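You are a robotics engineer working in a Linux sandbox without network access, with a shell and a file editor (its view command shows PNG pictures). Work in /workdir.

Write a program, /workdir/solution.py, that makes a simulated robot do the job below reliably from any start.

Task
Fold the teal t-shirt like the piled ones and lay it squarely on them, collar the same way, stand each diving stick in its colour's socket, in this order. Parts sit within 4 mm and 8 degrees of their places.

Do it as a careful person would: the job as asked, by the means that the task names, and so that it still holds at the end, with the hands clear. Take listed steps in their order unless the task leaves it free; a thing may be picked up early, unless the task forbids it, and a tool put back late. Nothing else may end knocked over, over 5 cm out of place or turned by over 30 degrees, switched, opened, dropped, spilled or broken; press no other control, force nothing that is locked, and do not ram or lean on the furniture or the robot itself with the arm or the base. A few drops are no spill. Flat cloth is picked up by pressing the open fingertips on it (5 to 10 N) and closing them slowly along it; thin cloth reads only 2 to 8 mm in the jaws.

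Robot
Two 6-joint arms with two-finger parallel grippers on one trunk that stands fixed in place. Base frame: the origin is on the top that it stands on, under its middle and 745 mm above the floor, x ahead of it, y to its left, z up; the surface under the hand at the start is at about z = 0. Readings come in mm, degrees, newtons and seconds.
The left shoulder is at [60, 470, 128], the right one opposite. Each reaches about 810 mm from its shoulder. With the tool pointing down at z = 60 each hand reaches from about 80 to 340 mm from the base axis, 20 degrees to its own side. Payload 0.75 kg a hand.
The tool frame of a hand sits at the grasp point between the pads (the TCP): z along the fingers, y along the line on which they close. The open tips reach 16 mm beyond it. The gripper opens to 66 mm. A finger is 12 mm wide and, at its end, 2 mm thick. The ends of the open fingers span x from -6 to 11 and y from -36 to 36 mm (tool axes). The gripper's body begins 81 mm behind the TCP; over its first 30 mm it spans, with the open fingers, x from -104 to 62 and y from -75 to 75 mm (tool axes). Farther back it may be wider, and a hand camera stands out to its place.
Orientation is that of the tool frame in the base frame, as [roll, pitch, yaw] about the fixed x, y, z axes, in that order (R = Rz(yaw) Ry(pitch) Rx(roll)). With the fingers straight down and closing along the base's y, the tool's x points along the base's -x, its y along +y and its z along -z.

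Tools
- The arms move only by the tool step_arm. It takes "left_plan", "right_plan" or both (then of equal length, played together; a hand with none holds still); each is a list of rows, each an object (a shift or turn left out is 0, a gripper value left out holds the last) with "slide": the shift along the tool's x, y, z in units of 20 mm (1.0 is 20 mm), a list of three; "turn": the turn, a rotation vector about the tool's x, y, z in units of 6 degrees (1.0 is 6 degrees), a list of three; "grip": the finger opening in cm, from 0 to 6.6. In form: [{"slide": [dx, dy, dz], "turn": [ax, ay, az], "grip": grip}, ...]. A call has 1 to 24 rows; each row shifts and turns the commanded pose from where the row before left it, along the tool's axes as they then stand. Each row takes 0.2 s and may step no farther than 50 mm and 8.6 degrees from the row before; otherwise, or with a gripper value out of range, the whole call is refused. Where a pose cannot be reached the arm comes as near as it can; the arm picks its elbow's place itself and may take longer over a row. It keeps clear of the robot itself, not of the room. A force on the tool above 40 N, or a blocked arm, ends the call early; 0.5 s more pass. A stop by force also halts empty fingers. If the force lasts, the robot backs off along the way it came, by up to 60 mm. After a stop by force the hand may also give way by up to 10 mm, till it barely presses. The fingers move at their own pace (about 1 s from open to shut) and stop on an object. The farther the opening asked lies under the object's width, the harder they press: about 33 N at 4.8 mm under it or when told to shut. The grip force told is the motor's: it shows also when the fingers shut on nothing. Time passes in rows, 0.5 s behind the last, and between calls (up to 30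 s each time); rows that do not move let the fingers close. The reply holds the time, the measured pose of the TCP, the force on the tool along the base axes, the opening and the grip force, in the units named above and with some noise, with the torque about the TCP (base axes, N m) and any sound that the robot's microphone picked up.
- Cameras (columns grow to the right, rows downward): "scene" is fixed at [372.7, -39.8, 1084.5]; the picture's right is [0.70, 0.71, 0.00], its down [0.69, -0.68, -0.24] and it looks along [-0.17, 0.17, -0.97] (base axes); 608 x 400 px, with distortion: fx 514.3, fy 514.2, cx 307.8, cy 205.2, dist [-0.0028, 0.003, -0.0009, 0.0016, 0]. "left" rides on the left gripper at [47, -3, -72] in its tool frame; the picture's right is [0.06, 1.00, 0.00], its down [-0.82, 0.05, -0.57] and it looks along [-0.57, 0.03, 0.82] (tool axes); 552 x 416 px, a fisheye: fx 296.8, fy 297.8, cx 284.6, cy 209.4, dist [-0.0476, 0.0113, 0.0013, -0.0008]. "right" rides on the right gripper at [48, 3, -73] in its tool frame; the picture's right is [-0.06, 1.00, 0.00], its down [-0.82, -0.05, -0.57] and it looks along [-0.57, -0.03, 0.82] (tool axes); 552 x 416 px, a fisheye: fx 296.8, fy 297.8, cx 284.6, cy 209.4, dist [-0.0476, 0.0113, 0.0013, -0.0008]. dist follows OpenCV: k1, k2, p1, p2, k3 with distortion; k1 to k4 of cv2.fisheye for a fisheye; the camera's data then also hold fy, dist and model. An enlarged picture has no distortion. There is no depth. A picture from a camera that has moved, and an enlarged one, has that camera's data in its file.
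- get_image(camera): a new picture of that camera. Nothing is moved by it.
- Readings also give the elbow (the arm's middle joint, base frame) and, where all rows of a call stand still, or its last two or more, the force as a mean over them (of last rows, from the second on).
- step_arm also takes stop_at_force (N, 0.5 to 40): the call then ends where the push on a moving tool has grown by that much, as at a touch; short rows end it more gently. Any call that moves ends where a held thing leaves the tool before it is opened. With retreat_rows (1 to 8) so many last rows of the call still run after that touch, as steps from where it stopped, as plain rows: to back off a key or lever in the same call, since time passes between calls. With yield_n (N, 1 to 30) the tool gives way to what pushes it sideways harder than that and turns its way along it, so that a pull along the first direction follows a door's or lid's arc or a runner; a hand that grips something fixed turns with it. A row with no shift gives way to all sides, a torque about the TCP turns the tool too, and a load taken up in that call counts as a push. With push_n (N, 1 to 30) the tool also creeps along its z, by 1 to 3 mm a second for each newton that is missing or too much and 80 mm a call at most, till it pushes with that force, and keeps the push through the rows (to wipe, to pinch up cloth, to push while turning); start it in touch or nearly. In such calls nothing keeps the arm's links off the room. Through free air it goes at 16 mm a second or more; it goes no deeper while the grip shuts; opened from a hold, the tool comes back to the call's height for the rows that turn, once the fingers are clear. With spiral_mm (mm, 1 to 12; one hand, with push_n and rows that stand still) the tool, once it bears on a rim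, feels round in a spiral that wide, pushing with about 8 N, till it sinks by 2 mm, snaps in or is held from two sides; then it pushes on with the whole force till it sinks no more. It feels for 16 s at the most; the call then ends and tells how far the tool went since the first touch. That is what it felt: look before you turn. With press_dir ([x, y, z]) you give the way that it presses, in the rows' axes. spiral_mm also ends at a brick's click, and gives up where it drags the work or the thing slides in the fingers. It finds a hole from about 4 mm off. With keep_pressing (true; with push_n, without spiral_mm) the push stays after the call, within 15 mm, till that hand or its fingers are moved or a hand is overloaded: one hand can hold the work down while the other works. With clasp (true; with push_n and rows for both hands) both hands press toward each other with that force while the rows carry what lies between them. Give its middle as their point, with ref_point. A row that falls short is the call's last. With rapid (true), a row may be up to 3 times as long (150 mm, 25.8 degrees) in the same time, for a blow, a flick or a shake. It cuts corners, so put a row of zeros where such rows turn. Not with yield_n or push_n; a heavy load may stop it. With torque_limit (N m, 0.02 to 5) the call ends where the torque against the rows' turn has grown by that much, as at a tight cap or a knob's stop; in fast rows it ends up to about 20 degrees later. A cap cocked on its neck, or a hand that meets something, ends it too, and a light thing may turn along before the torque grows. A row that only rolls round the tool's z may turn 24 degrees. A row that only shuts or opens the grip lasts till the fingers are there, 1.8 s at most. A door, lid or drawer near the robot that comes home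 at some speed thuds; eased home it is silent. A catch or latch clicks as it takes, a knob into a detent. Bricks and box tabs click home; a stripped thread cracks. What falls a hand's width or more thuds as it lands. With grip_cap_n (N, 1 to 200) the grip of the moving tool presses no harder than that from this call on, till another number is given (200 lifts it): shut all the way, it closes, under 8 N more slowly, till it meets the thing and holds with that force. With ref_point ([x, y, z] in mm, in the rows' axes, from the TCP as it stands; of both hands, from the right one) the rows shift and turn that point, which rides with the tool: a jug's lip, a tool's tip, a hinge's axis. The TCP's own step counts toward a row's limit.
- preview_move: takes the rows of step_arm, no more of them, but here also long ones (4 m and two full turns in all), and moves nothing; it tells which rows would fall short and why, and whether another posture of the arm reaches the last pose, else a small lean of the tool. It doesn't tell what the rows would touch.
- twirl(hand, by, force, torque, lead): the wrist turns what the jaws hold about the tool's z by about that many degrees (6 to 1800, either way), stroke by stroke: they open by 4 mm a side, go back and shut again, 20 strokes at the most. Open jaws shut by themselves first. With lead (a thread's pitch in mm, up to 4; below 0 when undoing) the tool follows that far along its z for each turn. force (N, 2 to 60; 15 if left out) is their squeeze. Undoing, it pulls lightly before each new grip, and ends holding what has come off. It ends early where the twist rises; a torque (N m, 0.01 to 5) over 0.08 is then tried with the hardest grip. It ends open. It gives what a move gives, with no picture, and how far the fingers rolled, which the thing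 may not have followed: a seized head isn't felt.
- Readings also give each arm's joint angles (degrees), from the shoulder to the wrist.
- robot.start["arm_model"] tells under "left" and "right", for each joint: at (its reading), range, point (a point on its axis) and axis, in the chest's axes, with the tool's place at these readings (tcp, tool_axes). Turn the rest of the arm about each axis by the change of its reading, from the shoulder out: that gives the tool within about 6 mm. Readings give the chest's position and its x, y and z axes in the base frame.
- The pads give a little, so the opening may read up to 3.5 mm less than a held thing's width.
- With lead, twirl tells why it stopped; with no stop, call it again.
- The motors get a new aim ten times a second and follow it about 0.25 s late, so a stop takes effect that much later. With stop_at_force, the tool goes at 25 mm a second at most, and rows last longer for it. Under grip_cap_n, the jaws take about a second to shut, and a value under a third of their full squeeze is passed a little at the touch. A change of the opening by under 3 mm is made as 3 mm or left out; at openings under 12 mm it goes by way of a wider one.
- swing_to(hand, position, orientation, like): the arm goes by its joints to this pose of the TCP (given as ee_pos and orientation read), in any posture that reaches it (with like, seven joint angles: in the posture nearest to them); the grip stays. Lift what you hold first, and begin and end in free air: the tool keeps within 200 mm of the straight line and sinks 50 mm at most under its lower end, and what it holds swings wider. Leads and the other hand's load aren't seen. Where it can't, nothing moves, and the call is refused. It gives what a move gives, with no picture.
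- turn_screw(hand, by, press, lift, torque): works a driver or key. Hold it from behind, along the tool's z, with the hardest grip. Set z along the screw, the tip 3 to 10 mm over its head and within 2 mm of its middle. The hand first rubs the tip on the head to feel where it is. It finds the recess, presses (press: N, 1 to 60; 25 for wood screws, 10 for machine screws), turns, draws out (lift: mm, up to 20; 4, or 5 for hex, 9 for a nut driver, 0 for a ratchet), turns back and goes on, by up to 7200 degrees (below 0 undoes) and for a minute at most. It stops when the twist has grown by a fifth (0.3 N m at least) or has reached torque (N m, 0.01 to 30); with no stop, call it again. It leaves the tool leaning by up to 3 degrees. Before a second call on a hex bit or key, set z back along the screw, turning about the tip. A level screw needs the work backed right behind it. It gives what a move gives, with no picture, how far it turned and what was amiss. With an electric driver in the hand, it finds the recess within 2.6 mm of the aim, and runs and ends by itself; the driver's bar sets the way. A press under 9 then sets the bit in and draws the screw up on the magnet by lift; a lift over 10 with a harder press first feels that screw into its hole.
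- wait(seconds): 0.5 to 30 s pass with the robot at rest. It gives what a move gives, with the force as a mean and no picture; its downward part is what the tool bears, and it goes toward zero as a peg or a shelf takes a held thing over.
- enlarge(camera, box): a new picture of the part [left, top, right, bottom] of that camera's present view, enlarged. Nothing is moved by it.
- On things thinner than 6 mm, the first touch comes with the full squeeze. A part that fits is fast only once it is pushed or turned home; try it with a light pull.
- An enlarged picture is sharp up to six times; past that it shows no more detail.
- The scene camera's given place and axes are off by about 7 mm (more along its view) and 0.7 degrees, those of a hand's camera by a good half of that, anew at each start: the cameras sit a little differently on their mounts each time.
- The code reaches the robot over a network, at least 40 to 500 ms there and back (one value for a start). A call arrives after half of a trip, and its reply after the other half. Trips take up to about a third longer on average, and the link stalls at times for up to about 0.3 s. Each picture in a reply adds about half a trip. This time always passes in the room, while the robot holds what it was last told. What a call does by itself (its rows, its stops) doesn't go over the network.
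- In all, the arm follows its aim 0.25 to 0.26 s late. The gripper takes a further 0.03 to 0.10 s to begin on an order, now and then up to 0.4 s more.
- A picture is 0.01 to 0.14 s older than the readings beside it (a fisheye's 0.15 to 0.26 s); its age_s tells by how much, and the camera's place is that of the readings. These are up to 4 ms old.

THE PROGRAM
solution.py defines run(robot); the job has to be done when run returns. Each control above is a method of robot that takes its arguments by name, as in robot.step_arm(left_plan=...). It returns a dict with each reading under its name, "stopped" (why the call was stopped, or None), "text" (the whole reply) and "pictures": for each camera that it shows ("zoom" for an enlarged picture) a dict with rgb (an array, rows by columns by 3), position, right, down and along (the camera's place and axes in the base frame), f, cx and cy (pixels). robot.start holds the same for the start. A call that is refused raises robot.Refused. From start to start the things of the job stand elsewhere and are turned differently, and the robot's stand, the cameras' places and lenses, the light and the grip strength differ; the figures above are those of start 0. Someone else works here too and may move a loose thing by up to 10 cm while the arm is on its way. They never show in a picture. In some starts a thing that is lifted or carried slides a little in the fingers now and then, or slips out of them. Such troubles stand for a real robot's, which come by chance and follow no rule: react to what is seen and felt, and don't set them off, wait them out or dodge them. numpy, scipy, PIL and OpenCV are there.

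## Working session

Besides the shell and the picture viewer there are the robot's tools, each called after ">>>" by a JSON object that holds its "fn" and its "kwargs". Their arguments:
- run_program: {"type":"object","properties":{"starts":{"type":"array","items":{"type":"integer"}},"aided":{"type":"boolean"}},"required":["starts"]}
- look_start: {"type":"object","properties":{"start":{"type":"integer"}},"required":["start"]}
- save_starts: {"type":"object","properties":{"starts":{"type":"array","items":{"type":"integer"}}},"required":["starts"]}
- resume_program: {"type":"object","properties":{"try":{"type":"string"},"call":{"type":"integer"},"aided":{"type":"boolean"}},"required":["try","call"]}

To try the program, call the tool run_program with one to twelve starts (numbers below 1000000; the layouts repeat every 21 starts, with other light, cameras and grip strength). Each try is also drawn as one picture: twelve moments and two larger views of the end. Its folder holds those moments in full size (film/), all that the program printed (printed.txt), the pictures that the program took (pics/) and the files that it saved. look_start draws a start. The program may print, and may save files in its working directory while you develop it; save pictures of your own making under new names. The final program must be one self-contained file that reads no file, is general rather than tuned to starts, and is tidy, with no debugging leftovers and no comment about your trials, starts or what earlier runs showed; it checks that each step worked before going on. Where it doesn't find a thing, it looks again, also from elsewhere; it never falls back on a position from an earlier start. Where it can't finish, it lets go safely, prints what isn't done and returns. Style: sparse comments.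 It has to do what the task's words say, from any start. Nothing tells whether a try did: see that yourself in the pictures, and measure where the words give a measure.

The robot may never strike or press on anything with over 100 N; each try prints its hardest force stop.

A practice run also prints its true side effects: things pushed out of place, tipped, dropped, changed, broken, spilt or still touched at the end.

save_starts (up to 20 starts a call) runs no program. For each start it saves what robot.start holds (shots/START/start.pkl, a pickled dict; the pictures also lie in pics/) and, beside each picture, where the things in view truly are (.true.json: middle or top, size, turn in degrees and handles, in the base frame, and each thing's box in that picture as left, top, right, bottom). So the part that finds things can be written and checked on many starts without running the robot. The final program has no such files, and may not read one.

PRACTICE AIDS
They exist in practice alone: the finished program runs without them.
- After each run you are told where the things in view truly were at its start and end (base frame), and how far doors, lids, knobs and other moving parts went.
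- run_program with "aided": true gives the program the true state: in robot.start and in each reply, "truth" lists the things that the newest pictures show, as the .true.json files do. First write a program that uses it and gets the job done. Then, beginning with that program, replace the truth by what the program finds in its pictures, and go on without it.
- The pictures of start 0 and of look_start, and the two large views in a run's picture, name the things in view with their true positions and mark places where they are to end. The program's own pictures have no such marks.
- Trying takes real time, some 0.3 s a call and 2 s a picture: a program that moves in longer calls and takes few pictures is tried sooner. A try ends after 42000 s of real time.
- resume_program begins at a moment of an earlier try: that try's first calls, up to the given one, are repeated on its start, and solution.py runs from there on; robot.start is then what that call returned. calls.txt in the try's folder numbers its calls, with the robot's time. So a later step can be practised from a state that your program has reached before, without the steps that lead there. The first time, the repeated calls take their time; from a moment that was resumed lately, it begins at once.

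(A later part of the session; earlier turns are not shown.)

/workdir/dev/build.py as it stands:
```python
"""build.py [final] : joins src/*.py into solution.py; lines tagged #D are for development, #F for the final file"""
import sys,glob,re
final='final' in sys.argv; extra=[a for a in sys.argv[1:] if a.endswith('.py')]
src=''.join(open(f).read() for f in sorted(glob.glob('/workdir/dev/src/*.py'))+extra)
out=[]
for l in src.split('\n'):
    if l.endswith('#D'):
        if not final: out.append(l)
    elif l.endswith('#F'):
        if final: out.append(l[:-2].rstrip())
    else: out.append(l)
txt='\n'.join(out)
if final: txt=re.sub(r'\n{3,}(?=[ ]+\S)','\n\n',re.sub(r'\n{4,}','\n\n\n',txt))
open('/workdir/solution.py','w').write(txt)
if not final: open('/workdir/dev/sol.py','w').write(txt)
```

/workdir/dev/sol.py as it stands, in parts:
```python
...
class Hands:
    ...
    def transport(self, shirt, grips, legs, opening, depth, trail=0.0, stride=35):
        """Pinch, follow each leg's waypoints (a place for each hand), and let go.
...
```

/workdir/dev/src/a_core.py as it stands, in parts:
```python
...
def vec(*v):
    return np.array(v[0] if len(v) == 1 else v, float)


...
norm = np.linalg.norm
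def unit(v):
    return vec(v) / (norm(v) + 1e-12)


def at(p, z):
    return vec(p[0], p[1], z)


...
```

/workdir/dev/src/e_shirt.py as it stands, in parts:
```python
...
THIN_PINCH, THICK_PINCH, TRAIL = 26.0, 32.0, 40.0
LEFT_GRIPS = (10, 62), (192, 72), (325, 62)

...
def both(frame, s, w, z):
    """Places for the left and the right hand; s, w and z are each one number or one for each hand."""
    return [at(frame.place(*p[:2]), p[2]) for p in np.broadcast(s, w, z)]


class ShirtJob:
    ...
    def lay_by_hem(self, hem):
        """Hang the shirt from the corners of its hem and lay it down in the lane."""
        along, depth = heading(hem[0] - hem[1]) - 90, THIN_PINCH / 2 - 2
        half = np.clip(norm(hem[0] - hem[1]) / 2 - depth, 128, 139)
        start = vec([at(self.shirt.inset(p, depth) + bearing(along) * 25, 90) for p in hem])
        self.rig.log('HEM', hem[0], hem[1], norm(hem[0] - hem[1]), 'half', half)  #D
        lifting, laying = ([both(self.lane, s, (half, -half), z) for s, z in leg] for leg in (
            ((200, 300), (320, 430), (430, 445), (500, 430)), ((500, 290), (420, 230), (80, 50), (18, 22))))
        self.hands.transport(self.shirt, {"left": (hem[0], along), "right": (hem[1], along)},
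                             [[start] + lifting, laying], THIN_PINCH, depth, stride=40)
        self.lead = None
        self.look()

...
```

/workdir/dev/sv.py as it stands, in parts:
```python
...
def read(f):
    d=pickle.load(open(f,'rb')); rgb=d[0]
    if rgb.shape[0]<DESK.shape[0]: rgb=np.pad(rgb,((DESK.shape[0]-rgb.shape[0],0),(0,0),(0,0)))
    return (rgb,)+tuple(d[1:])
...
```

```bash
cd /tmp && for k in $(seq 0 20); do echo "== $k $(grep -h 'lane\|slant' fake_start$k/log.txt | sed 's/^\[[^]]*\]//' | tr '\n' ' ' | cut -c1-260)"; echo "   $(grep -h 'plan' fake_start$k/log.txt | awk '{for(i=1;i<=NF;i++) if($i=="cost") printf "%s%d ", substr($(i-1),1,1), $(i+1)}') | $(grep -hc 'nudged' fake_start$k/log.txt) $(grep -h 'UPSET\|TROUBLE' fake_start$k/log.txt | head -2 | tr '\n' ' ')"; done
```

```text
== 0  lane [110.0, -170.0] 0.0 edge 562.0 [170, 134, 62, 39, 57, 162, 107, 119, 81, 33, 45]  slant [290.0, -380.0] 60.0 [91, 110, 207, 197, 95, 79, 93, 54, 107, 59, 38, 77] 
   l10 r3 l273 r23 r6 r6 r7 r4 l26 r5 l17 r27  | 2 
== 1  lane [150.0, -220.0] 6.0 edge 562.0 [79, 55, 31, 13, 14, 100, 19, 32, 55, 41, 71]  slant [275.0, -395.0] 65.0 [121, 83, 81, 68, 125, 83, 59, 101, 57, 31, 38, 59] 
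   l12 r4 l512 r31 r12 r6 r7 r4 l33 r8 l27 r8  | 3 
== 2  lane [170.0, -340.0] 18.0 edge 560.0 [-4, -21, -13, 0, 0, 45, -24, 33, 36, 118, 63]  slant [230.0, -320.0] 80.0 [292, 104, 24, 43, 116, 34, 86, 245, 42, 53, 37, 56] 
   l13 r3 l1120 r37 r8 r6 r6 r4 l69 r15 l92 r12  | 2 
== 3  lane [170.0, -320.0] 21.0 edge 562.0 [16, 46, 22, 23, 6, 41, 99, 5, 68, 102, 56]  slant [290.0, -410.0] 60.0 [68, 80, 121, 114, 124, 102, 63, 54, 39, 43, 48, 69] 
   l13 r4 l52 r39 r0 r0 r3 r0 l11 r7 l18 r7  | 0 
== 4  lane [110.0, -170.0] 0.0 edge 562.0 [132, 95, 62, 38, 57, 162, 47, 68, 49, 33, 45]  slant [290.0, -395.0] 60.0 [79, 94, 132, 131, 109, 91, 77, 54, 65, 46, 38, 73] 
   l10 r4 l273 r23 r7 r6 r8 r4 l26 r5 l19 r12  | 3 
== 5  lane [150.0, -250.0] 21.0 edge 560.0 [88, 80, 91, 42, 24, 59, 59, 53, 47, 53, 36]  slant [290.0, -410.0] 60.0 [68, 80, 125, 73, 124, 102, 63, 52, 123, 41, 48, 69] 
   l12 r4 l33 r40 r0 r0 r8 r0 l3 r0 l8 r2  | 1 
== 6  lane [170.0, -290.0] 15.0 edge 562.0 [46, 15, 12, 16, -2, 53, 22, 7, 49, 78, 70]  slant [260.0, -425.0] 60.0 [74, 67, 108, 113, 134, 99, 50, 84, 34, 33, 46, 37] 
   l19 r4 l286 r38 r0 r0 r0 r0 l8 r4 l30 r12  | 0 
== 7  lane [140.0, -190.0] 0.0 edge 562.0 [108, 65, 29, 28, 27, 132, 29, 33, 49, 32, 75]  slant [290.0, -395.0] 60.0 [79, 95, 109, 106, 109, 91, 78, 54, 51, 37, 38, 72] 
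   l11 r4 l957 r27 r9 r6 r8 r4 l36 r6 l24 r11  | 7 
== 8  lane [110.0, -170.0] 0.0 edge 560.0 [170, 134, 62, 38, 55, 160, 53, 118, 47, 33, 45]  slant [290.0, -380.0] 60.0 [90, 109, 98, 120, 95, 79, 92, 52, 105, 37, 38, 77] 
   l10 r3 l273 r22 r6 r7 r8 r4 l27 r5 l20 r13  | 1 
== 9  lane [170.0, -330.0] 21.0 edge 560.0 [6, -1, 13, 16, 4, 39, -13, 22, 35, 111, 56]  slant [260.0, -425.0] 55.0 [41, 40, 135, 22, 116, 99, 68, 53, 43, 44, 51, 36] 
   l20 r4 l64 r39 r6 r5 r4 r4 l34 r15 l58 r12  | 0 
== 10  lane [170.0, -340.0] 24.0 edge 562.0 [-4, -1, -16, 18, 12, 36, -12, -21, 11, 120, 50]  slant [290.0, -320.0] 80.0 [258, 107, 22, 46, 116, 47, 68, 187, 32, 64, 40, 106] 
   l12 r2 l73 r38 r8 r5 r4 r5 l104 r11 l55 r6  | 0 
== 11  lane [110.0, -170.0] 0.0 edge 562.0 [170, 133, 62, 38, 57, 162, 41, 120, 74, 33, 45]  slant [275.0, -395.0] 60.0 [88, 96, 166, 117, 106, 81, 78, 69, 120, 48, 38, 58] 
   l10 r4 l277 r23 r1 r2 r1 r0 l8 r1 l15 r6  | 0 
== 12  lane [170.0, -310.0] 18.0 edge 560.0 [-12, 7, 13, 20, 0, 45, -22, -10, 45, 94, 63]  slant [275.0, -335.0] 80.0 [255, 92, 29, 27, 129, 56, 57, 200, 29, 62, 37, 86] 
   l10 r3 l347 r39 r6 r5 r5 r4 l80 r13 l74 r5  | 1 
== 13  lane [110.0, -170.0] 0.0 edge 562.0 [170, 134, 62, 38, 57, 162, 57, 73, 65, 33, 45]  slant [290.0, -395.0] 60.0 [79, 94, 177, 161, 109, 91, 78, 54, 70, 52, 38, 73] 
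   l10 r4 l273 r23 r6 r7 r7 r4 l27 r5 l18 r19  | 3 
== 14  lane [120.0, -180.0] 0.0 edge 560.0 [159, 83, 48, 27, 45, 150, 35, 34, 38, 36, 55]  slant [275.0, -425.0] 60.0 [65, 66, 60, 135, 136, 106, 48, 67, 60, 34, 38, 52] 
   l12 r4 l505 r24 r0 r2 r2 r0 l8 r1 l14 r4  | 2 
== 15  lane [110.0, -170.0] 0.0 edge 560.0 [170, 134, 62, 38, 55, 160, 55, 99, 52, 33, 45]  slant [290.0, -410.0] 60.0 [68, 80, 89, 148, 124, 102, 63, 52, 109, 40, 38, 69] 
   l11 r4 l275 r23 r1 r2 r8 r0 l10 r1 l12 r5  | 0 
== 16  lane [170.0, -300.0] 15.0 edge 562.0 [36, 6, 4, 10, -2, 53, 4, -1, 47, 86, 70]  slant [260.0, -425.0] 60.0 [74, 67, 102, 89, 134, 99, 50, 84, 31, 31, 46, 37] 
   l33 r4 l314 r37 r0 r1 r0 r0 l10 r6 l46 r12  | 1 
== 17  lane [110.0, -170.0] 0.0 edge 562.0 [170, 133, 62, 38, 57, 162, 119, 158, 96, 33, 45]  slant [305.0, -365.0] 65.0 [125, 110, 210, 200, 101, 76, 87, 71, 178, 65, 36, 97] 
   l9 r3 l274 r23 r6 r7 r7 r4 l27 r5 l26 r34  | 2 
== 18  lane [160.0, -300.0] 24.0 edge 562.0 [37, 40, 61, 32, 22, 46, 30, 57, 38, 91, 40]  slant [290.0, -395.0] 60.0 [79, 95, 159, 99, 109, 91, 78, 54, 91, 46, 50, 72] 
   l12 r4 l36 r39 r6 r5 r8 r4 l19 r8 l24 r19  | 1 
== 19  lane [160.0, -300.0] 24.0 edge 562.0 [37, 40, 23, 32, 22, 46, 32, 26, 34, 91, 40]  slant [290.0, -425.0] 60.0 [56, 65, 77, 38, 139, 115, 48, 54, 78, 40, 50, 67] 
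   l15 r4 l38 r39 r6 r5 r8 r4 l20 r9 l33 r7  | 2 
== 20  lane [110.0, -170.0] 0.0 edge 562.0 [170, 134, 62, 39, 57, 162, 160, 251, 98, 33, 45]  slant [305.0, -380.0] 65.0 [114, 96, 159, 244, 116, 87, 72, 71, 220, 60, 36, 92] 
   l9 r3 l274 r23 r0 r2 r1 r0 l8 r1 l13 r13  | 0 
```

```bash
cd /tmp && grep -v 'shut\|want\|carried' fake_start17/log.txt | cut -c1-220
```

```text
[0 t=0.0 r=0] {'trail': 40, 'over': 32, 'sleeve': 135}
[32 t=43.5 r=19] calibrated {'left': 53, 'right': 20} [0.0, 0.7, -0.2, -0.0, -0.1, 0.2, -0.2, -0.2, 0.0, 0.0, 0.0, 0.0] [0.0, -0.2, 0.0, -0.0, 0.2, 0.1, 0.2, 0.9, 0.3, -0.1, 0.0, 0.0] res 0.2
[37 t=52.2 r=19] survey left 2 area 42672 cut 0
[37 t=52.2 r=19] pile [94.5, 192.2] 7.0 226.8 189.9 None
[41 t=54.8 r=20] survey left 2 area 42964 cut 0
[41 t=54.8 r=20] pile [96.2, 191.4] 7.1 226.9 191.4 None
[46 t=61.1 r=20] survey right 2 area 34360 cut 0
[46 t=61.1 r=21] lane [110.0, -170.0] 0.0 edge 562.0 [170, 133, 62, 38, 57, 162, 119, 158, 96, 33, 45]
[46 t=61.1 r=21] bed [380.0, -130.0] 85.0 [76, 240, 250, 88, 132, 45, 43, 42]
[46 t=61.1 r=22] slant [305.0, -365.0] 65.0 [125, 110, 210, 200, 101, 76, 87, 71, 178, 65, 36, 97]
[46 t=61.1 r=22] DRAW OUT [368.2, -175.2] -61.0 lead None collar 4.4369106 [0, 0]
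[48 t=64.8 r=22]   hover right edge off 2.8 shift [0.0, 0.0]
[59 t=83.7 r=22] survey right 2 area 48172 cut 0
[59 t=83.7 r=22] DIAGONAL [382.4, -117.5] [345.3, -566.2] 402.2
[59 t=83.7 r=23]   plan left cost 9.5 dips [56, 51, 51, 56, 62, 68, 68, 68, 68, 68, 70, 70, 70, 70, 70, 70, 70] trail 0.0
[59 t=83.7 r=23]   plan right cost 3.6 dips [90, 90, 90, 90, 90, 90, 90, 90, 90, 90, 90, 90, 90, 90, 90, 90, 90] trail 0.0
[61 t=86.6 r=23]   hover right edge off 2.0 shift [-1.0, 2.0]
[63 t=89.7 r=24]   hover left edge off 2.8 shift [-1.0, 4.0]
[70 t=105.0 r=24]    goal [475.0, -0.5, 25.0] [305.0, -365.0, 25.0] off [-0.0, -0.0, -0.0] [-0.0, 0.0, 0.0]
[79 t=115.0 r=25] survey right 3 area 85816 cut 0
[79 t=115.0 r=25] collar None 6.160858 square 38.3 area 85816.0
[79 t=115.0 r=25] HEM [110.6, -148.3] [294.9, -381.3] 297.1 half 137.6
[79 t=115.0 r=26]   plan left cost 274.8 dips [70, 70, 70, 70, 70, 70, 62, 56, 46, 35, 23, 15, 4, -5, -9, 5, 10, 15, 28, 41, 51, 62, 70, 80, 90, 90, 70] trail 0.0
[79 t=115.0 r=26]   plan right cost 23.2 dips [90, 90, 90, 90, 90, 90, 90, 80, 80, 70, 62, 46, 43, 36, 32, 43, 46, 49, 68, 80, 90, 90, 90, 90, 90, 90, 80] trail 0.0
[81 t=117.5 r=26]   hover right edge off 2.0 shift [-1.0, 2.0]
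[83 t=120.8 r=26]   hover left edge off 2.8 shift [-2.0, 3.0]
[91 t=141.0 r=27]    goal [128.0, -32.4, 22.0] [128.0, -307.6, 22.0] off [0.0, 0.0, -0.0] [0.0, -0.0, -0.0]
[102 t=153.3 r=27] survey right 4 area 132164 cut 0
[102 t=153.3 r=27] collar (array([ 519.88098706, -167.12498727]), 0.7667253655983999, np.float64(407.9754770276883), np.float64(0.4256174726769854)) 1.6920642 square 0.1 area 132164.0
[102 t=153.3 r=27]   body [109.9, -171.0] 0.5 reach [164.0, 129.5, 59.0] face up False
[102 t=153.3 r=27] FOLD 1 at 11.4 140.9 line 76.6 free 51.3
[102 t=153.3 r=27]   plan right cost 6.1 dips [70, 80, 80, 80, 70] trail 20
[104 t=155.8 r=27]   hover right edge off -2.8 shift [2.0, -2.0]
[108 t=162.6 r=27]    goal [127.7, -145.4, 24.0] off [-0.0, 0.0, 5.0]
[110 t=164.8 r=27] FOLD -1 at 8.8 -139.1 line -75.4 free 50.7
[110 t=164.8 r=27]   plan right cost 7.5 dips [55, 70, 80, 68, 50] trail 40
[112 t=166.9 r=27]   hover right edge off -2.0 shift [2.0, 0.0]
[116 t=174.1 r=27]    goal [128.1, -195.5, 24.0] off [-0.0, 0.0, 5.0]
[122 t=181.5 r=28] survey right 2 area 116400 cut 0
[122 t=181.5 r=28]   follow [412.2, -3.1] -0.3 1.6644013
[122 t=181.5 r=28]   sides [(90, -89), (103, -103), (115, -116), (128, -131), (141, -144), (201, -206), (218, -223), (216, -210), (121, -118)] s -0.6 409.2
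[122 t=181.5 r=28] FOLD 1 at 293.9 210.0 line 85.0 free 112.0
[122 t=181.5 r=28]   plan right cost 7.0 dips [70, 80, 80, 90, 90, 90, 70, 70] trail 20
[124 t=183.8 r=28]   hover right edge off -2.0 shift [0.5, -1.2]
[128 t=191.4 r=28]    goal [406.2, -198.3, 24.0] off [0.0, 0.0, 5.0]
[130 t=193.6 r=28] FOLD -1 at 294.6 -209.4 line -85.0 free 111.4
[130 t=193.6 r=28]   plan right cost 4.4 dips [90, 90, 90, 90, 90, 90, 70, 50] trail 40
[132 t=195.3 r=28]   hover right edge off 2.0 shift [0.3, 0.7]
[136 t=203.1 r=28]    goal [406.4, -144.9, 24.0] off [0.0, -0.0, 5.0]
[137 t=204.0 r=28]    nudged right [406.0, -99.3, 160.0] [406.0, -99.3, 160.0] 20.0
[142 t=210.3 r=29] survey right 2 area 68544 cut 0
[142 t=210.3 r=29]   follow [407.8, 2.5] -1.5 1.8117896
[142 t=210.3 r=29]   sides [(85, -78), (87, -78), (85, -81), (86, -81), (88, -81), (87, -84), (87, -84), (88, -85), (88, -87)] s -2.8 406.1
[142 t=210.3 r=29] HALF [12.8, 11.5] [71.5, -68.5] to [318.2, 319.5]
[142 t=210.3 r=29]   plan left cost 27.9 dips [70, 70, 70, 70, 55, 55, 55, 55, 55] trail -1
[142 t=210.3 r=29]   plan right cost 5.5 dips [80, 80, 80, 80, 80, 80, 80, 68, 49] trail 40
[144 t=214.6 r=30]   hover right edge off 4.0 shift [0.0, -2.0]
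[146 t=218.1 r=30]   hover left edge off -2.0 shift [2.0, -2.0]
[152 t=229.9 r=30]    goal [427.4, -98.6, 31.7] [430.0, -238.6, 31.7] off [-0.0, -0.0, 5.0] [0.0, -0.0, 5.0]
[153 t=230.8 r=30]    nudged right [475.9, -246.7, 160.0] [475.9, -246.7, 160.0] 12.0
[159 t=241.8 r=30] survey right 2 area 40092 cut 0
[159 t=241.8 r=30]   follow [412.1, -1.5] -1.2 1.7059864
[159 t=241.8 r=30]   sides [(91, -90), (89, -90), (88, -91), (86, -89), (86, -90)] s 177.3 409.9
[164 t=248.1 r=31] survey left 2 area 43056 cut 0
[164 t=248.1 r=31] pile [96.0, 191.5] 7.1 227.2 191.3 None
[165 t=250.4 r=31] TRANSFER size 231.4 180.0 angle -0.5 bias [0.0, 0.0]
[165 t=250.4 r=31]   grips [14.1, 14.0] [78.0, -76.0] free [201.3, 201.4]
[165 t=250.4 r=31]   plan left cost 26.1 dips [70, 70, 70, 62, 50, 44, 41, 50, 62, 70, 70, 70, 70, 70, 70, 70, 70, 70, 70, 70, 70, 70, 62] trail 20
[165 t=250.4 r=32]   plan right cost 34.2 dips [90, 90, 90, 90, 90, 90, 90, 90, 90, 90, 90, 68, 62, 50, 29, 19, 24, 39, 50, 62, 62, 62, 62] trail 20
[167 t=253.1 r=32]   hover right edge off 2.0 shift [0.0, -2.0]
[169 t=256.0 r=32]   hover left edge off 4.0 shift [0.0, 2.0]
[177 t=276.2 r=32]    goal [167.4, 279.0, 66.0] [186.5, 126.2, 66.0] off [-0.0, 0.0, -0.0] [-0.0, 0.0, 0.0]
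[184 t=285.5 r=33] survey left 2 area 39728 cut 0
[185 t=287.8 r=33] RESULT size [230.9, 183.4] overhang far,left,near,right [2.8, -3.2, -0.9, -2.4] angle 0.0 collar [-7.7, -0.0] 1.0902656 face True
[185 t=287.8 r=33]    TRUE None None
[187 t=291.3 r=33] oblique
[187 t=291.3 r=33] oblique
[192 t=300.0 r=33] END []
```

```bash
cd /tmp && for k in 7 2 1 14 12 0; do echo == $k; grep -A12 'HEM' fake_start$k/log.txt | grep -v 'shut\|want\|hover' | cut -c1-200;  grep nudged fake_start$k/log.txt | cut -c1-200; done; cd /workdir/runs; grep -h -A16 'HEM' 013_start*/log.txt | grep 'nudged\|plan left' | cut -c1-150 | head -40
```

```text
== 7
[78 t=115.6 r=25] HEM [114.7, -164.0] [279.5, -408.5] 294.8 half 136.4
[78 t=115.6 r=26]   plan left cost 957.7 dips [70, 70, 70, 70, 70, 62, 56, 50, 41, 28, 15, 4, -10, 5, 5, 5, -8, 1, 15, 28, 38, 50, 62, 70, 80, 80, 80] trail 0.0
[78 t=115.6 r=27]   plan right cost 27.0 dips [90, 90, 90, 90, 90, 90, 90, 90, 90, 70, 50, 50, 30, 30, 30, 30, 49, 49, 68, 70, 90, 90, 90, 90, 90, 90, 80] trail 0.0
[87 t=129.3 r=27]    nudged left [599.4, -38.6, 443.8] [563.0, -4.3, 443.8] 16.0
[87 t=129.3 r=27]    nudged left [634.4, -38.6, 436.3] [582.0, 7.8, 436.3] 20.0
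[87 t=129.3 r=27]    nudged left [599.4, -38.6, 443.8] [563.0, -4.3, 443.8] 16.0
[87 t=129.3 r=27]    nudged left [634.4, -38.6, 436.3] [582.0, 7.8, 436.3] 20.0
[89 t=136.1 r=27]    nudged left [634.4, -38.6, 384.6] [597.0, -5.5, 384.6] 16.0
[136 t=207.6 r=30]    nudged right [455.2, -131.9, 160.0] [455.2, -131.9, 160.0] 8.0
[152 t=233.4 r=31]    nudged right [505.1, -270.4, 160.0] [505.1, -270.4, 160.0] 16.0
[177 t=277.5 r=34]    nudged right [341.8, -7.4, 121.9] [341.8, -7.4, 121.9] 8.0
[177 t=277.5 r=34]    nudged right [360.7, -12.7, 161.9] [360.7, -12.7, 161.9] 16.0
== 2
[86 t=126.9 r=29] HEM [12.7, -126.4] [219.5, -279.3] 257.3 half 128.0
[86 t=126.9 r=30]   plan left cost 1120.8 dips [80, 80, 70, 68, 62, 62, 56, 44, 35, 28, 19, 5, 5, -9, -9, 5, -8, 5, 5, 19, 28, 38, 44, 50, 56, 56, 56, 62] trail 0.0
[86 t=126.9 r=31]   plan right cost 37.7 dips [90, 90, 90, 90, 90, 90, 90, 90, 90, 70, 70, 50, 30, 30, 10, 10, 30, 30, 30, 50, 70, 90, 90, 90, 90, 90, 90, 70] trail 0.0
[95 t=141.0 r=31]    nudged left [562.9, -62.2, 439.9] [556.0, -54.9, 439.9] 0.0
[95 t=141.0 r=31]    nudged left [597.3, -50.4, 436.4] [575.7, -29.5, 436.4] 16.0
[95 t=141.0 r=31]    nudged left [562.9, -62.2, 439.9] [556.0, -54.9, 439.9] 0.0
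[95 t=141.0 r=31]    nudged left [597.3, -50.4, 436.4] [575.7, -29.5, 436.4] 16.0
== 1
[76 t=114.5 r=22] HEM [79.8, -178.6] [264.4, -411.3] 297.0 half 137.5
[76 t=114.5 r=23]   plan left cost 512.0 dips [70, 70, 70, 70, 62, 62, 56, 50, 38, 30, 19, 5, 1, -8, 5, -8, 5, 15, 23, 35, 46, 56, 62, 70, 80, 90, 90] trail 0.0
[76 t=114.5 r=24]   plan right cost 31.0 dips [90, 90, 90, 90, 90, 90, 90, 90, 80, 68, 49, 46, 28, 28, 26, 28, 29, 49, 50, 70, 90, 90, 90, 90, 90, 90, 70] trail 0.0
[85 t=128.4 r=25]    nudged left [622.4, -19.0, 436.3] [607.3, -5.9, 436.3] 16.0
[87 t=135.6 r=25] carried l:[618, -18, 439] F[0, 1, 0] w3 g0.0 r:[662, -304, 435] F[0, 0, 0] w3 g0.0 
[85 t=128.4 r=25]    nudged left [622.4, -19.0, 436.3] [607.3, -5.9, 436.3] 16.0
[136 t=208.4 r=28]    nudged right [435.9, -120.1, 160.0] [435.9, -120.1, 160.0] 16.0
[177 t=277.1 r=32]    nudged right [349.2, -35.3, 161.9] [349.2, -35.3, 161.9] 12.0
== 14
[76 t=114.1 r=20] HEM [100.3, -193.2] [264.4, -440.5] 296.8 half 137.4
[76 t=114.1 r=21]   plan left cost 505.7 dips [62, 62, 62, 62, 62, 62, 62, 56, 46, 35, 23, 15, 4, -10, 5, -8, 5, 15, 28, 35, 44, 56, 62, 70, 70, 70, 70] trail 0.0
[76 t=114.1 r=22]   plan right cost 24.9 dips [90, 90, 90, 90, 90, 90, 90, 90, 90, 68, 62, 46, 43, 36, 28, 39, 46, 49, 68, 80, 90, 90, 90, 90, 90, 90, 80] trail 0.0
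[85 t=127.8 r=22]    nudged left [610.8, -29.6, 436.3] [595.9, -16.2, 436.3] 20.0
[87 t=134.8 r=22] carried l:[605, -29, 440] F[0, 0, 1] w3 g0.1 r:[620, -317, 435] F[1, 0, 0] w3 g0.1 
[85 t=127.8 r=22]    nudged left [610.8, -29.6, 436.3] [595.9, -16.2, 436.3] 20.0
[120 t=184.5 r=25]    nudged right [406.5, -30.9, 102.7] [406.5, -30.9, 102.7] 8.0
== 12
[86 t=126.7 r=31] HEM [49.3, -137.2] [255.7, -287.5] 255.3 half 128.0
[86 t=126.7 r=32]   plan left cost 347.4 dips [70, 70, 70, 68, 62, 56, 50, 38, 30, 20, 5, 5, -9, -9, -9, -8, 5, 19, 28, 38, 44, 50, 56, 62, 62, 62, 70] trail 0.0
[86 t=126.7 r=34]   plan right cost 39.0 dips [90, 90, 90, 90, 90, 90, 90, 90, 70, 70, 50, 30, 30, 10, 10, 30, 30, 30, 50, 70, 70, 90, 90, 90, 90, 90, 70] trail 0.0
[97 t=149.0 r=34] carried l:[606, -34, 436] F[0, 0, 0] w3 g0.0 r:[685, -277, 435] F[-1, 0, 0] w3 g0.0 
[99 t=155.4 r=34] carried l:[148, -183, 22] F[0, 0, 0] w3 g0.0 r:[227, -426, 22] F[-1, 0, 0] w3 g0.0 
[184 t=285.2 r=42]    nudged right [359.6, -108.6, 162.4] [359.6, -108.6, 162.4] 12.0
== 0
[80 t=118.5 r=25] HEM [114.7, -146.9] [280.2, -393.1] 296.7 half 137.3
[80 t=118.5 r=26]   plan left cost 273.5 dips [70, 70, 70, 70, 70, 70, 62, 56, 46, 35, 23, 15, 4, 2, -10, 4, 10, 15, 28, 41, 51, 62, 70, 80, 90, 90, 70] trail 0.0
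[80 t=118.5 r=27]   plan right cost 23.1 dips [90, 90, 90, 90, 90, 90, 90, 80, 80, 70, 62, 46, 43, 36, 32, 43, 46, 49, 68, 80, 90, 90, 90, 90, 90, 90, 80] trail 0.0
[91 t=139.2 r=27] carried l:[610, -33, 436] F[1, 0, 0] w3 g0.0 r:[610, -307, 435] F[0, 0, 0] w3 g0.1 
[92 t=144.7 r=27] carried l:[128, -33, 22] F[1, 0, 0] w3 g0.0 r:[128, -307, 22] F[0, 0, 0] w3 g0.1 
[138 t=207.5 r=29]    nudged right [407.8, -100.9, 160.0] [407.8, -100.9, 160.0] 20.0
[154 t=234.5 r=31]    nudged right [474.2, -249.1, 160.0] [474.2, -249.1, 160.0] 8.0
[76 t=149.1 r=1612]   plan left cost 46.9 n 23 dips [70, 70, 70, 70, 70, 62, 62, 56, 46, 35, 23, 15, 2, 15, 28, 41, 50, 62, 70, 80, 90, 90, 90]
[90 t=182.4 r=2277]    nudged left [241.6, -72.4, 150.4] [241.6, -72.4, 150.4] 8.0
[90 t=182.4 r=2277]    nudged left [242.1, -73.5, 190.4] [242.1, -73.5, 190.4] 12.0
[100 t=195.4 r=2334]   plan left cost 55.9 n 22 dips [90, 90, 90, 80, 70, 62, 50, 38, 30, 20, 5, -9, 5, 20, 30, 44, 56, 62, 70, 80, 90, 90]
[133 t=241.9 r=2459]   plan left cost 55.9 n 22 dips [90, 90, 90, 80, 70, 62, 50, 38, 30, 20, 5, -9, 5, 20, 30, 44, 56, 62, 70, 80, 90, 90]
[142 t=256.1 r=2497]    nudged left [206.5, -83.4, 161.3] [206.5, -83.4, 161.3] 8.0
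[148 t=265.0 r=2519]    nudged left [201.9, -85.7, 151.1] [201.9, -85.7, 151.1] 8.0
[164 t=286.5 r=2578]   plan left cost 56.0 n 22 dips [90, 90, 90, 80, 70, 62, 50, 38, 30, 20, 5, -9, 5, 20, 30, 44, 56, 62, 70, 80, 90, 90]
[173 t=300.3 r=2614]    nudged left [231.7, -82.2, 189.7] [231.7, -82.2, 189.7] 12.0
[179 t=310.2 r=2640]    nudged left [224.5, -85.8, 189.4] [224.5, -85.8, 189.4] 12.0
[197 t=333.6 r=2705]   plan left cost 56.2 n 22 dips [90, 90, 90, 80, 70, 62, 50, 38, 30, 20, 5, -9, 5, 20, 30, 44, 56, 62, 70, 80, 90, 90]
[206 t=348.5 r=2745]    nudged left [321.4, -40.9, 262.9] [321.4, -40.9, 262.9] 20.0
[212 t=358.3 r=2772]    nudged left [311.5, -47.5, 278.9] [311.5, -47.5, 278.9] 24.0
[76 t=148.1 r=1593]   plan left cost 81.1 n 27 dips [56, 56, 56, 56, 51, 50, 44, 38, 30, 20, 5, 5, -10, -10, -8, 5, 15, 19, 28, 38, 44, 50, 56, 62, 62
[98 t=198.3 r=2268]   plan left cost 86.5 n 26 dips [56, 56, 56, 56, 50, 44, 38, 30, 20, 5, 5, -10, -9, -9, 4, 15, 19, 30, 38, 44, 50, 56, 62, 62, 62,
[76 t=150.6 r=1496]   plan left cost 872.5 n 27 dips [62, 56, 56, 56, 62, 62, 62, 56, 44, 30, 20, 5, -9, 5, 19, 19, 19, 4, 19, 30, 44, 56, 62, 70, 80,
[83 t=166.3 r=1690]    nudged left [568.8, -63.2, 443.8] [555.0, -48.7, 443.8] 24.0
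[83 t=166.3 r=1690]    nudged left [603.8, -64.0, 440.1] [568.2, -29.0, 440.1] 32.0
[85 t=174.4 r=1904]    nudged left [603.8, -64.0, 388.5] [582.4, -43.0, 388.5] 28.0
[85 t=174.4 r=1904]    nudged left [603.8, -64.0, 341.8] [596.7, -57.0, 341.8] 28.0
[74 t=130.6 r=1481]   plan left cost 43.6 n 26 dips [70, 70, 62, 62, 62, 56, 50, 44, 38, 30, 20, 5, 5, 15, 28, 35, 44, 56, 62, 70, 70, 70, 62, 70, 70,
[99 t=178.0 r=2102]   plan left cost 38.0 n 25 dips [70, 70, 70, 70, 62, 56, 44, 38, 30, 20, 5, 4, 15, 28, 35, 44, 50, 56, 62, 62, 62, 62, 70, 70, 70]
[76 t=128.1 r=1726]   plan left cost 46.0 n 23 dips [56, 56, 56, 56, 56, 51, 50, 44, 35, 28, 19, 5, 5, 19, 30, 38, 44, 50, 56, 62, 62, 62, 62]
[100 t=172.4 r=2581]   plan left cost 35.9 n 22 dips [70, 62, 62, 62, 56, 50, 44, 38, 28, 19, 5, 5, 19, 30, 38, 44, 50, 56, 62, 62, 62, 62]
[78 t=154.4 r=1747]   plan left cost 56.8 n 27 dips [62, 62, 62, 56, 56, 50, 50, 44, 38, 28, 19, 5, 5, 5, 4, 4, 19, 28, 35, 44, 50, 56, 62, 62, 62, 62
[100 t=205.6 r=2472]   plan left cost 49.7 n 26 dips [62, 62, 62, 62, 56, 50, 44, 38, 30, 20, 5, 5, 5, 5, 4, 19, 28, 38, 44, 50, 56, 62, 62, 62, 62, 6
[79 t=140.1 r=1690]   plan left cost 61.0 n 26 dips [62, 56, 56, 56, 56, 56, 50, 44, 38, 30, 19, 5, 5, 19, 28, 38, 44, 56, 62, 70, 70, 70, 62, 70, 70,
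[102 t=187.7 r=2436]   plan left cost 68.1 n 25 dips [70, 70, 62, 62, 56, 50, 44, 38, 28, 19, 5, 5, 19, 28, 35, 44, 50, 56, 62, 62, 62, 62, 70, 70, 70
[116 t=219.1 r=2926]    nudged left [132.9, -170.0, 160.0] [132.9, -170.0, 160.0] 8.0
[204 t=346.7 r=3289]   plan left cost 66.6 n 25 dips [70, 70, 62, 62, 56, 50, 44, 38, 30, 19, 5, 5, 19, 28, 38, 44, 56, 62, 70, 70, 70, 62, 70, 70, 70
[76 t=130.3 r=1417]   plan left cost 45.2 n 26 dips [70, 70, 70, 70, 70, 70, 62, 56, 46, 35, 19, 15, 5, 15, 28, 41, 51, 62, 70, 80, 80, 80, 80, 90, 90
[78 t=141.3 r=1451]   plan left cost 50.8 n 23 dips [62, 56, 56, 56, 56, 56, 50, 44, 30, 20, 5, 5, -9, 5, 20, 30, 44, 50, 56, 62, 70, 70, 70]
[79 t=164.4 r=1792]   plan left cost 44.3 n 24 dips [44, 46, 46, 51, 56, 62, 62, 62, 62, 50, 38, 28, 19, 5, 19, 35, 46, 56, 70, 80, 90, 90, 90, 70]
[92 t=195.4 r=2533]    nudged left [326.9, -17.3, 363.9] [326.9, -17.3, 363.9] 8.0
[92 t=195.4 r=2533]    nudged left [327.2, -1.4, 403.9] [327.2, -1.4, 403.9] 12.0
[74 t=151.5 r=1632]   plan left cost 35.4 n 27 dips [70, 70, 62, 62, 62, 62, 62, 56, 50, 38, 30, 28, 20, 19, 19, 28, 35, 44, 50, 56, 62, 70, 70, 70, 7
[79 t=146.2 r=1856]   plan left cost 47.0 n 26 dips [70, 62, 62, 62, 62, 62, 56, 50, 44, 30, 20, 20, 19, 28, 38, 44, 50, 56, 62, 70, 70, 70, 70, 70, 7
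[114 t=201.9 r=3229]   plan left cost 49.5 n 26 dips [70, 62, 62, 62, 62, 62, 56, 50, 44, 30, 20, 20, 19, 28, 38, 44, 50, 56, 62, 70, 70, 70, 70, 70, 
[149 t=256.5 r=4598]   plan left cost 49.2 n 26 dips [70, 62, 62, 62, 62, 62, 56, 50, 44, 30, 20, 20, 19, 28, 38, 44, 50, 56, 62, 70, 70, 70, 70, 70, 
```

```bash
cd /workdir/dev && grep -n -A22 'def lay_by_hem' src_013/e_shirt.py; grep -n -B2 -A12 'def lane_margins\|def choose_lane\|self.lane =' src_013/e_shirt.py | head -70; grep -h 'lane' ../runs/013_start*/log.txt | cut -c1-150
```

```text
117:    def lay_by_hem(self, hem):
118-        """Hang the shirt from the corners of its hem and lay it down in the lane."""
119-        opening, lane = 32, self.lane
120-        opening = V['opening']  #D
121-        along = heading(hem[0] - hem[1]) - 90
122-        half = np.clip(norm(hem[0] - hem[1]) / 2 - opening / 2 + 2, 143 - opening / 2, 152 - opening / 2)
123-        start = vec([at(self.shirt.inset(p, opening / 2) + bearing(along) * 25, 90) for p in hem])
124-        self.rig.log('HEM', hem[0], hem[1], norm(hem[0] - hem[1]), 'half', half)  #D
125-        lifting = [start] + [pair(lane, s, z, half) for s, z in ((200, 300), (320, 430), (430, 445))]
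126-        laying = [pair(lane, s, z, half) for s, z in ((430, 385), (60, 35), (20, 22))]
127-        legs = [lifting, laying]
128-        if V['drape'] == 'long': legs = [lifting + [pair(lane, 500, 430, half)], [pair(lane, s, z, half) for s, z in ((500, 290), (420, 230), (80, 50), (20, 22))]]  #D
129-        if V['drape'] == 'sway': legs = [lifting, [pair(lane, s, z, half, m) for s, z, m in ((430, 385, 0), (330, 270, 0), (250, 150, 60), (160, 80, -25), (80, 40, 10), (20, 22, 0))]]  #D
130-        self.hands.transport(self.shirt, {"left": (hem[0], along), "right": (hem[1], along)}, legs, opening, stride=40)
131-        self.look()
132-
133-    def fetch(self, corner):
134-        """Draw a corner into the left hand's reach."""
135-        way = unit(self.left.shoulder[:2] - corner)
136-        to = self.shirt.inset(corner, 14) + way * (25 - self.spare_reach(corner)[0])
137-        self.rig.log('FETCH', corner, to)  #D
138-        self.hands.transport(self.shirt, {"right": (corner, heading(way) + 90)}, [[at(to, 28), at(to, 20)]], 36, pointed=True)
139-        self.look()
31-        self.shirt = self.look([(330, -430), (330, -200)])
32-        self.edge = table_edge(self.shirt.views)
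33:        self.lane = roomiest(self.lane_margins, range(90, 240, 10), range(-440, -100, 10), range(0, 31, 3))
34-        rig.log('lane', self.lane.origin, self.lane.angle, 'edge', self.edge, roomiest.margins)  #D
35-        self.bed = roomiest(self.bed_margins, range(360, 480, 10), range(-180, -40, 10), range(70, 91, 5))
36-        rig.log('bed', self.bed.origin, self.bed.angle, roomiest.margins)  #D
37-        self.slant = roomiest(self.slant_margins, range(200, 440, 15), range(-560, -300, 15), range(40, 81, 5))
38-        rig.log('slant', self.slant.origin, self.slant.angle, roomiest.margins)  #D
39-        self.hands = Hands(rig, self.pile, self.lane.place(270, 70))
40-
41-    def spare_reach(self, points):
42-        """How much farther the left hand could pinch; beside the pile it has to stay steep to clear it."""
43-        ways = vec(points).reshape(-1, 2) - self.left.shoulder[:2]
44-        distances = norm(ways, axis=1)
45-        camera = self.left.shoulder[:2] + ways * (1 - 112 / distances)[:, None]
46-        return np.where(off_pile(self.pile, camera) < 20, 712, 750) - distances
47-
48:    def lane_margins(self, lane):
49-        """The lane is where the shirt is folded: it starts in the middle of the hem and runs toward the collar."""
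50-        corners = self.pile.places([(s, w) for s in (0, PILE_LENGTH) for w in (-PILE_WIDTH / 2, PILE_WIDTH / 2)])
51-        return (self.spare_reach(lane.places([*LEFT_GRIPS, (410, 132)])) + 5,
52-                norm(lane.places([(0, -150), (0, -100), (0, -50)]) - self.right.shoulder[:2], axis=1).min() - 140,
53-                self.edge + vec(10, 25) - lane.places([(410, -50), (320, -230)])[:, 0],
54-                lane.local(corners)[:, 1].min() - HALF_WIDTH + 15,
55-                lane.local(self.sticks)[:, 1].min() - HALF_WIDTH,
56-                off_pile(self.pile, lane.places([(230, 195), (320, 230)])).min() / 2 + 45,
57-                660 - self.right.distance(lane.place(300, 220)),
58-                lane.place(20, 132)[0] - 85)
59-
60-    def bed_margins(self, bed):
[43 t=84.0 r=258] lane [140.0, -200.0] 3.0 edge 556.0 [106, 60, 31, 48, 9, 14, 109, 8, 34, 64, 35, 68]
[45 t=85.7 r=268] lane [170.0, -350.0] 21.0 edge 564.0 [-4, -20, -1, 47, 8, 3, 38, -23, 14, 36, 127, 56]
[45 t=87.0 r=266] lane [110.0, -210.0] 0.0 edge 508.0 [99, 90, 22, 39, -19, -2, 103, 55, -13, 52, 66, 45]
[43 t=74.0 r=241] lane [160.0, -300.0] 15.0 edge 572.0 [46, 7, 9, 47, 1, 13, 68, 30, 6, 47, 92, 60]
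[45 t=72.4 r=217] lane [170.0, -330.0] 21.0 edge 568.0 [16, -2, 16, 63, 13, 7, 42, -13, 18, 37, 111, 56]
[45 t=87.5 r=279] lane [160.0, -340.0] 21.0 edge 568.0 [8, -7, 13, 61, 1, 17, 52, -10, 3, 15, 124, 46]
[45 t=76.5 r=245] lane [160.0, -320.0] 18.0 edge 562.0 [-10, 0, 11, 55, 2, 7, 52, -16, -4, 43, 108, 53]
[45 t=73.7 r=213] lane [120.0, -180.0] 0.0 edge 570.0 [165, 75, 41, 55, 12, 50, 155, 33, 33, 37, 36, 55]
[45 t=79.4 r=221] lane [160.0, -300.0] 15.0 edge 572.0 [46, 7, 9, 47, 1, 13, 68, 4, -2, 45, 92, 60]
[48 t=97.9 r=299] lane [100.0, -160.0] 0.0 edge 540.0 [188, 140, 69, 84, 25, 40, 145, 109, 142, 96, 30, 35]
[43 t=86.9 r=264] lane [160.0, -290.0] 24.0 edge 564.0 [58, 50, 73, 122, 26, 19, 43, 27, 51, 43, 82, 40]
[45 t=81.1 r=266] lane [160.0, -310.0] 24.0 edge 566.0 [37, 31, 57, 107, 16, 21, 45, 36, 25, 37, 99, 40]
```

```bash
cd /workdir/dev && python - <<'E'
p='src/e_shirt.py'; s=open(p).read()
old=s[s.index("        lifting, laying = ([both(self.lane, s, (half, -half), z)"):s.index("        self.hands.transport(self.shirt, {\"left\": (hem[0], along)")]
new='''
        def spanned(s, z):
            places = vec(both(self.lane, s, (half, -half), z))
            way = self.left.shoulder - places[0]
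            return places + at(unit(way[:2]), 0) * max(norm(way[:2]) - np.sqrt(STRETCH ** 2 - way[2] ** 2), 0)

        lifting = [spanned(s, z) for s, z in ((200, 300), (320, 430), (430, 445), (500, 430))]
        laying = [spanned(s, z) for s, z in ((500, 290), (420, 230), (80, 50), (18, 22))]
'''
s=s.replace(old,new)
s=s.replace("LEFT_GRIPS = (10, 62), (192, 72), (325, 62)","LEFT_GRIPS, STRETCH = ((10, 62), (192, 72), (325, 62)), 792.0")
open(p,'w').write(s)
E
python build.py; (python fake3.py 0 2 7 1) > /tmp/f1.txt 2>&1 & (cd /workdir/dev; sleep 2; python fake3.py sticks 3 10 17;  python fake3.py 12) > /tmp/f2.txt 2>&1; wait; cat /tmp/f1.txt /tmp/f2.txt; cd /tmp; for k in 0 2 7 1 12; do echo "$k  $(grep -h 'plan' fake_start$k/log.txt | awk '{for(i=1;i<=NF;i++) if($i=="cost") printf "%s%d ", substr($(i-1),1,1), $(i+1)}') | $(grep -hc 'nudged' fake_start$k/log.txt)"; done; tail -25 fake_start10/log.txt | cut -c1-200
```

```text
0 end 300.7 True
2 end 306.0 True
7 end 301.2 True
1 end 301.7 True
Not done (diving sticks): not standing in their sockets: the pink, blue, purple, red, green, yellow stick
3 end 524.1 0
Not done (diving sticks): not standing in their sockets: the pink, blue, purple, red, green, yellow stick
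10 end 617.8 0
Not done (diving sticks): not standing in their sockets: the pink, blue, purple, red, green, yellow stick
17 end 566.6 0
12 end 306.5 True
0  l10 r3 l63 r21 r6 r6 r7 r4 l26 r5 l17 r27  | 2
2  l13 r3 l287 r33 r8 r6 r6 r4 l69 r15 l92 r12  | 0
7  l11 r4 l80 r22 r9 r6 r8 r4 l36 r6 l24 r11  | 4
1  l12 r4 l76 r27 r12 r6 r7 r4 l33 r8 l29 r9  | 1
12  l10 r3 l134 r34 r6 r5 r5 r4 l80 r13 l74 r5  | 1
[357 t=590.8 r=40] lifted l:[517, 237, 159] F[0, 0, 1] w16 g0.1 
[359 t=597.2 r=40] high l:[346, 192, 239] F[0, 0, 1] w16 g0.1 
[360 t=597.2 r=40]   in hand [0.0, 0.0, 0.0] 0.0 [False, False]
[360 t=597.2 r=40]   mouth [-0.2, 0.7] 0.8103326
[363 t=601.5 r=40]   pressed 3.9 [0.1, 0.1, 1.0] 16
[367 t=608.2 r=40] check pink 51.7
[367 t=608.2 r=40] check blue 55.1
[367 t=608.2 r=40] check purple 51.7
[367 t=608.2 r=40] check red 52.8
[367 t=608.2 r=40] check green 52.8
[367 t=608.2 r=40] check yellow 53.9
[369 t=610.7 r=40] check pink 53.9
[369 t=610.7 r=40] check blue 50.6
[369 t=610.7 r=40] check purple 50.6
[369 t=610.7 r=40] check red 51.7
[369 t=610.7 r=40] check green 52.8
[369 t=610.7 r=40] check yellow 56.2
[371 t=614.6 r=40] check pink 53.9
[371 t=614.6 r=40] check blue 57.3
[371 t=614.6 r=40] check purple 49.4
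[371 t=614.6 r=40] check red 51.7
[371 t=614.6 r=40] check green 50.6
[371 t=614.6 r=40] check yellow 55.1
[371 t=614.6 r=40] TROUBLE not standing in their sockets: the pink, blue, purple, red, green, yellow stick
[373 t=617.8 r=40] END []
```

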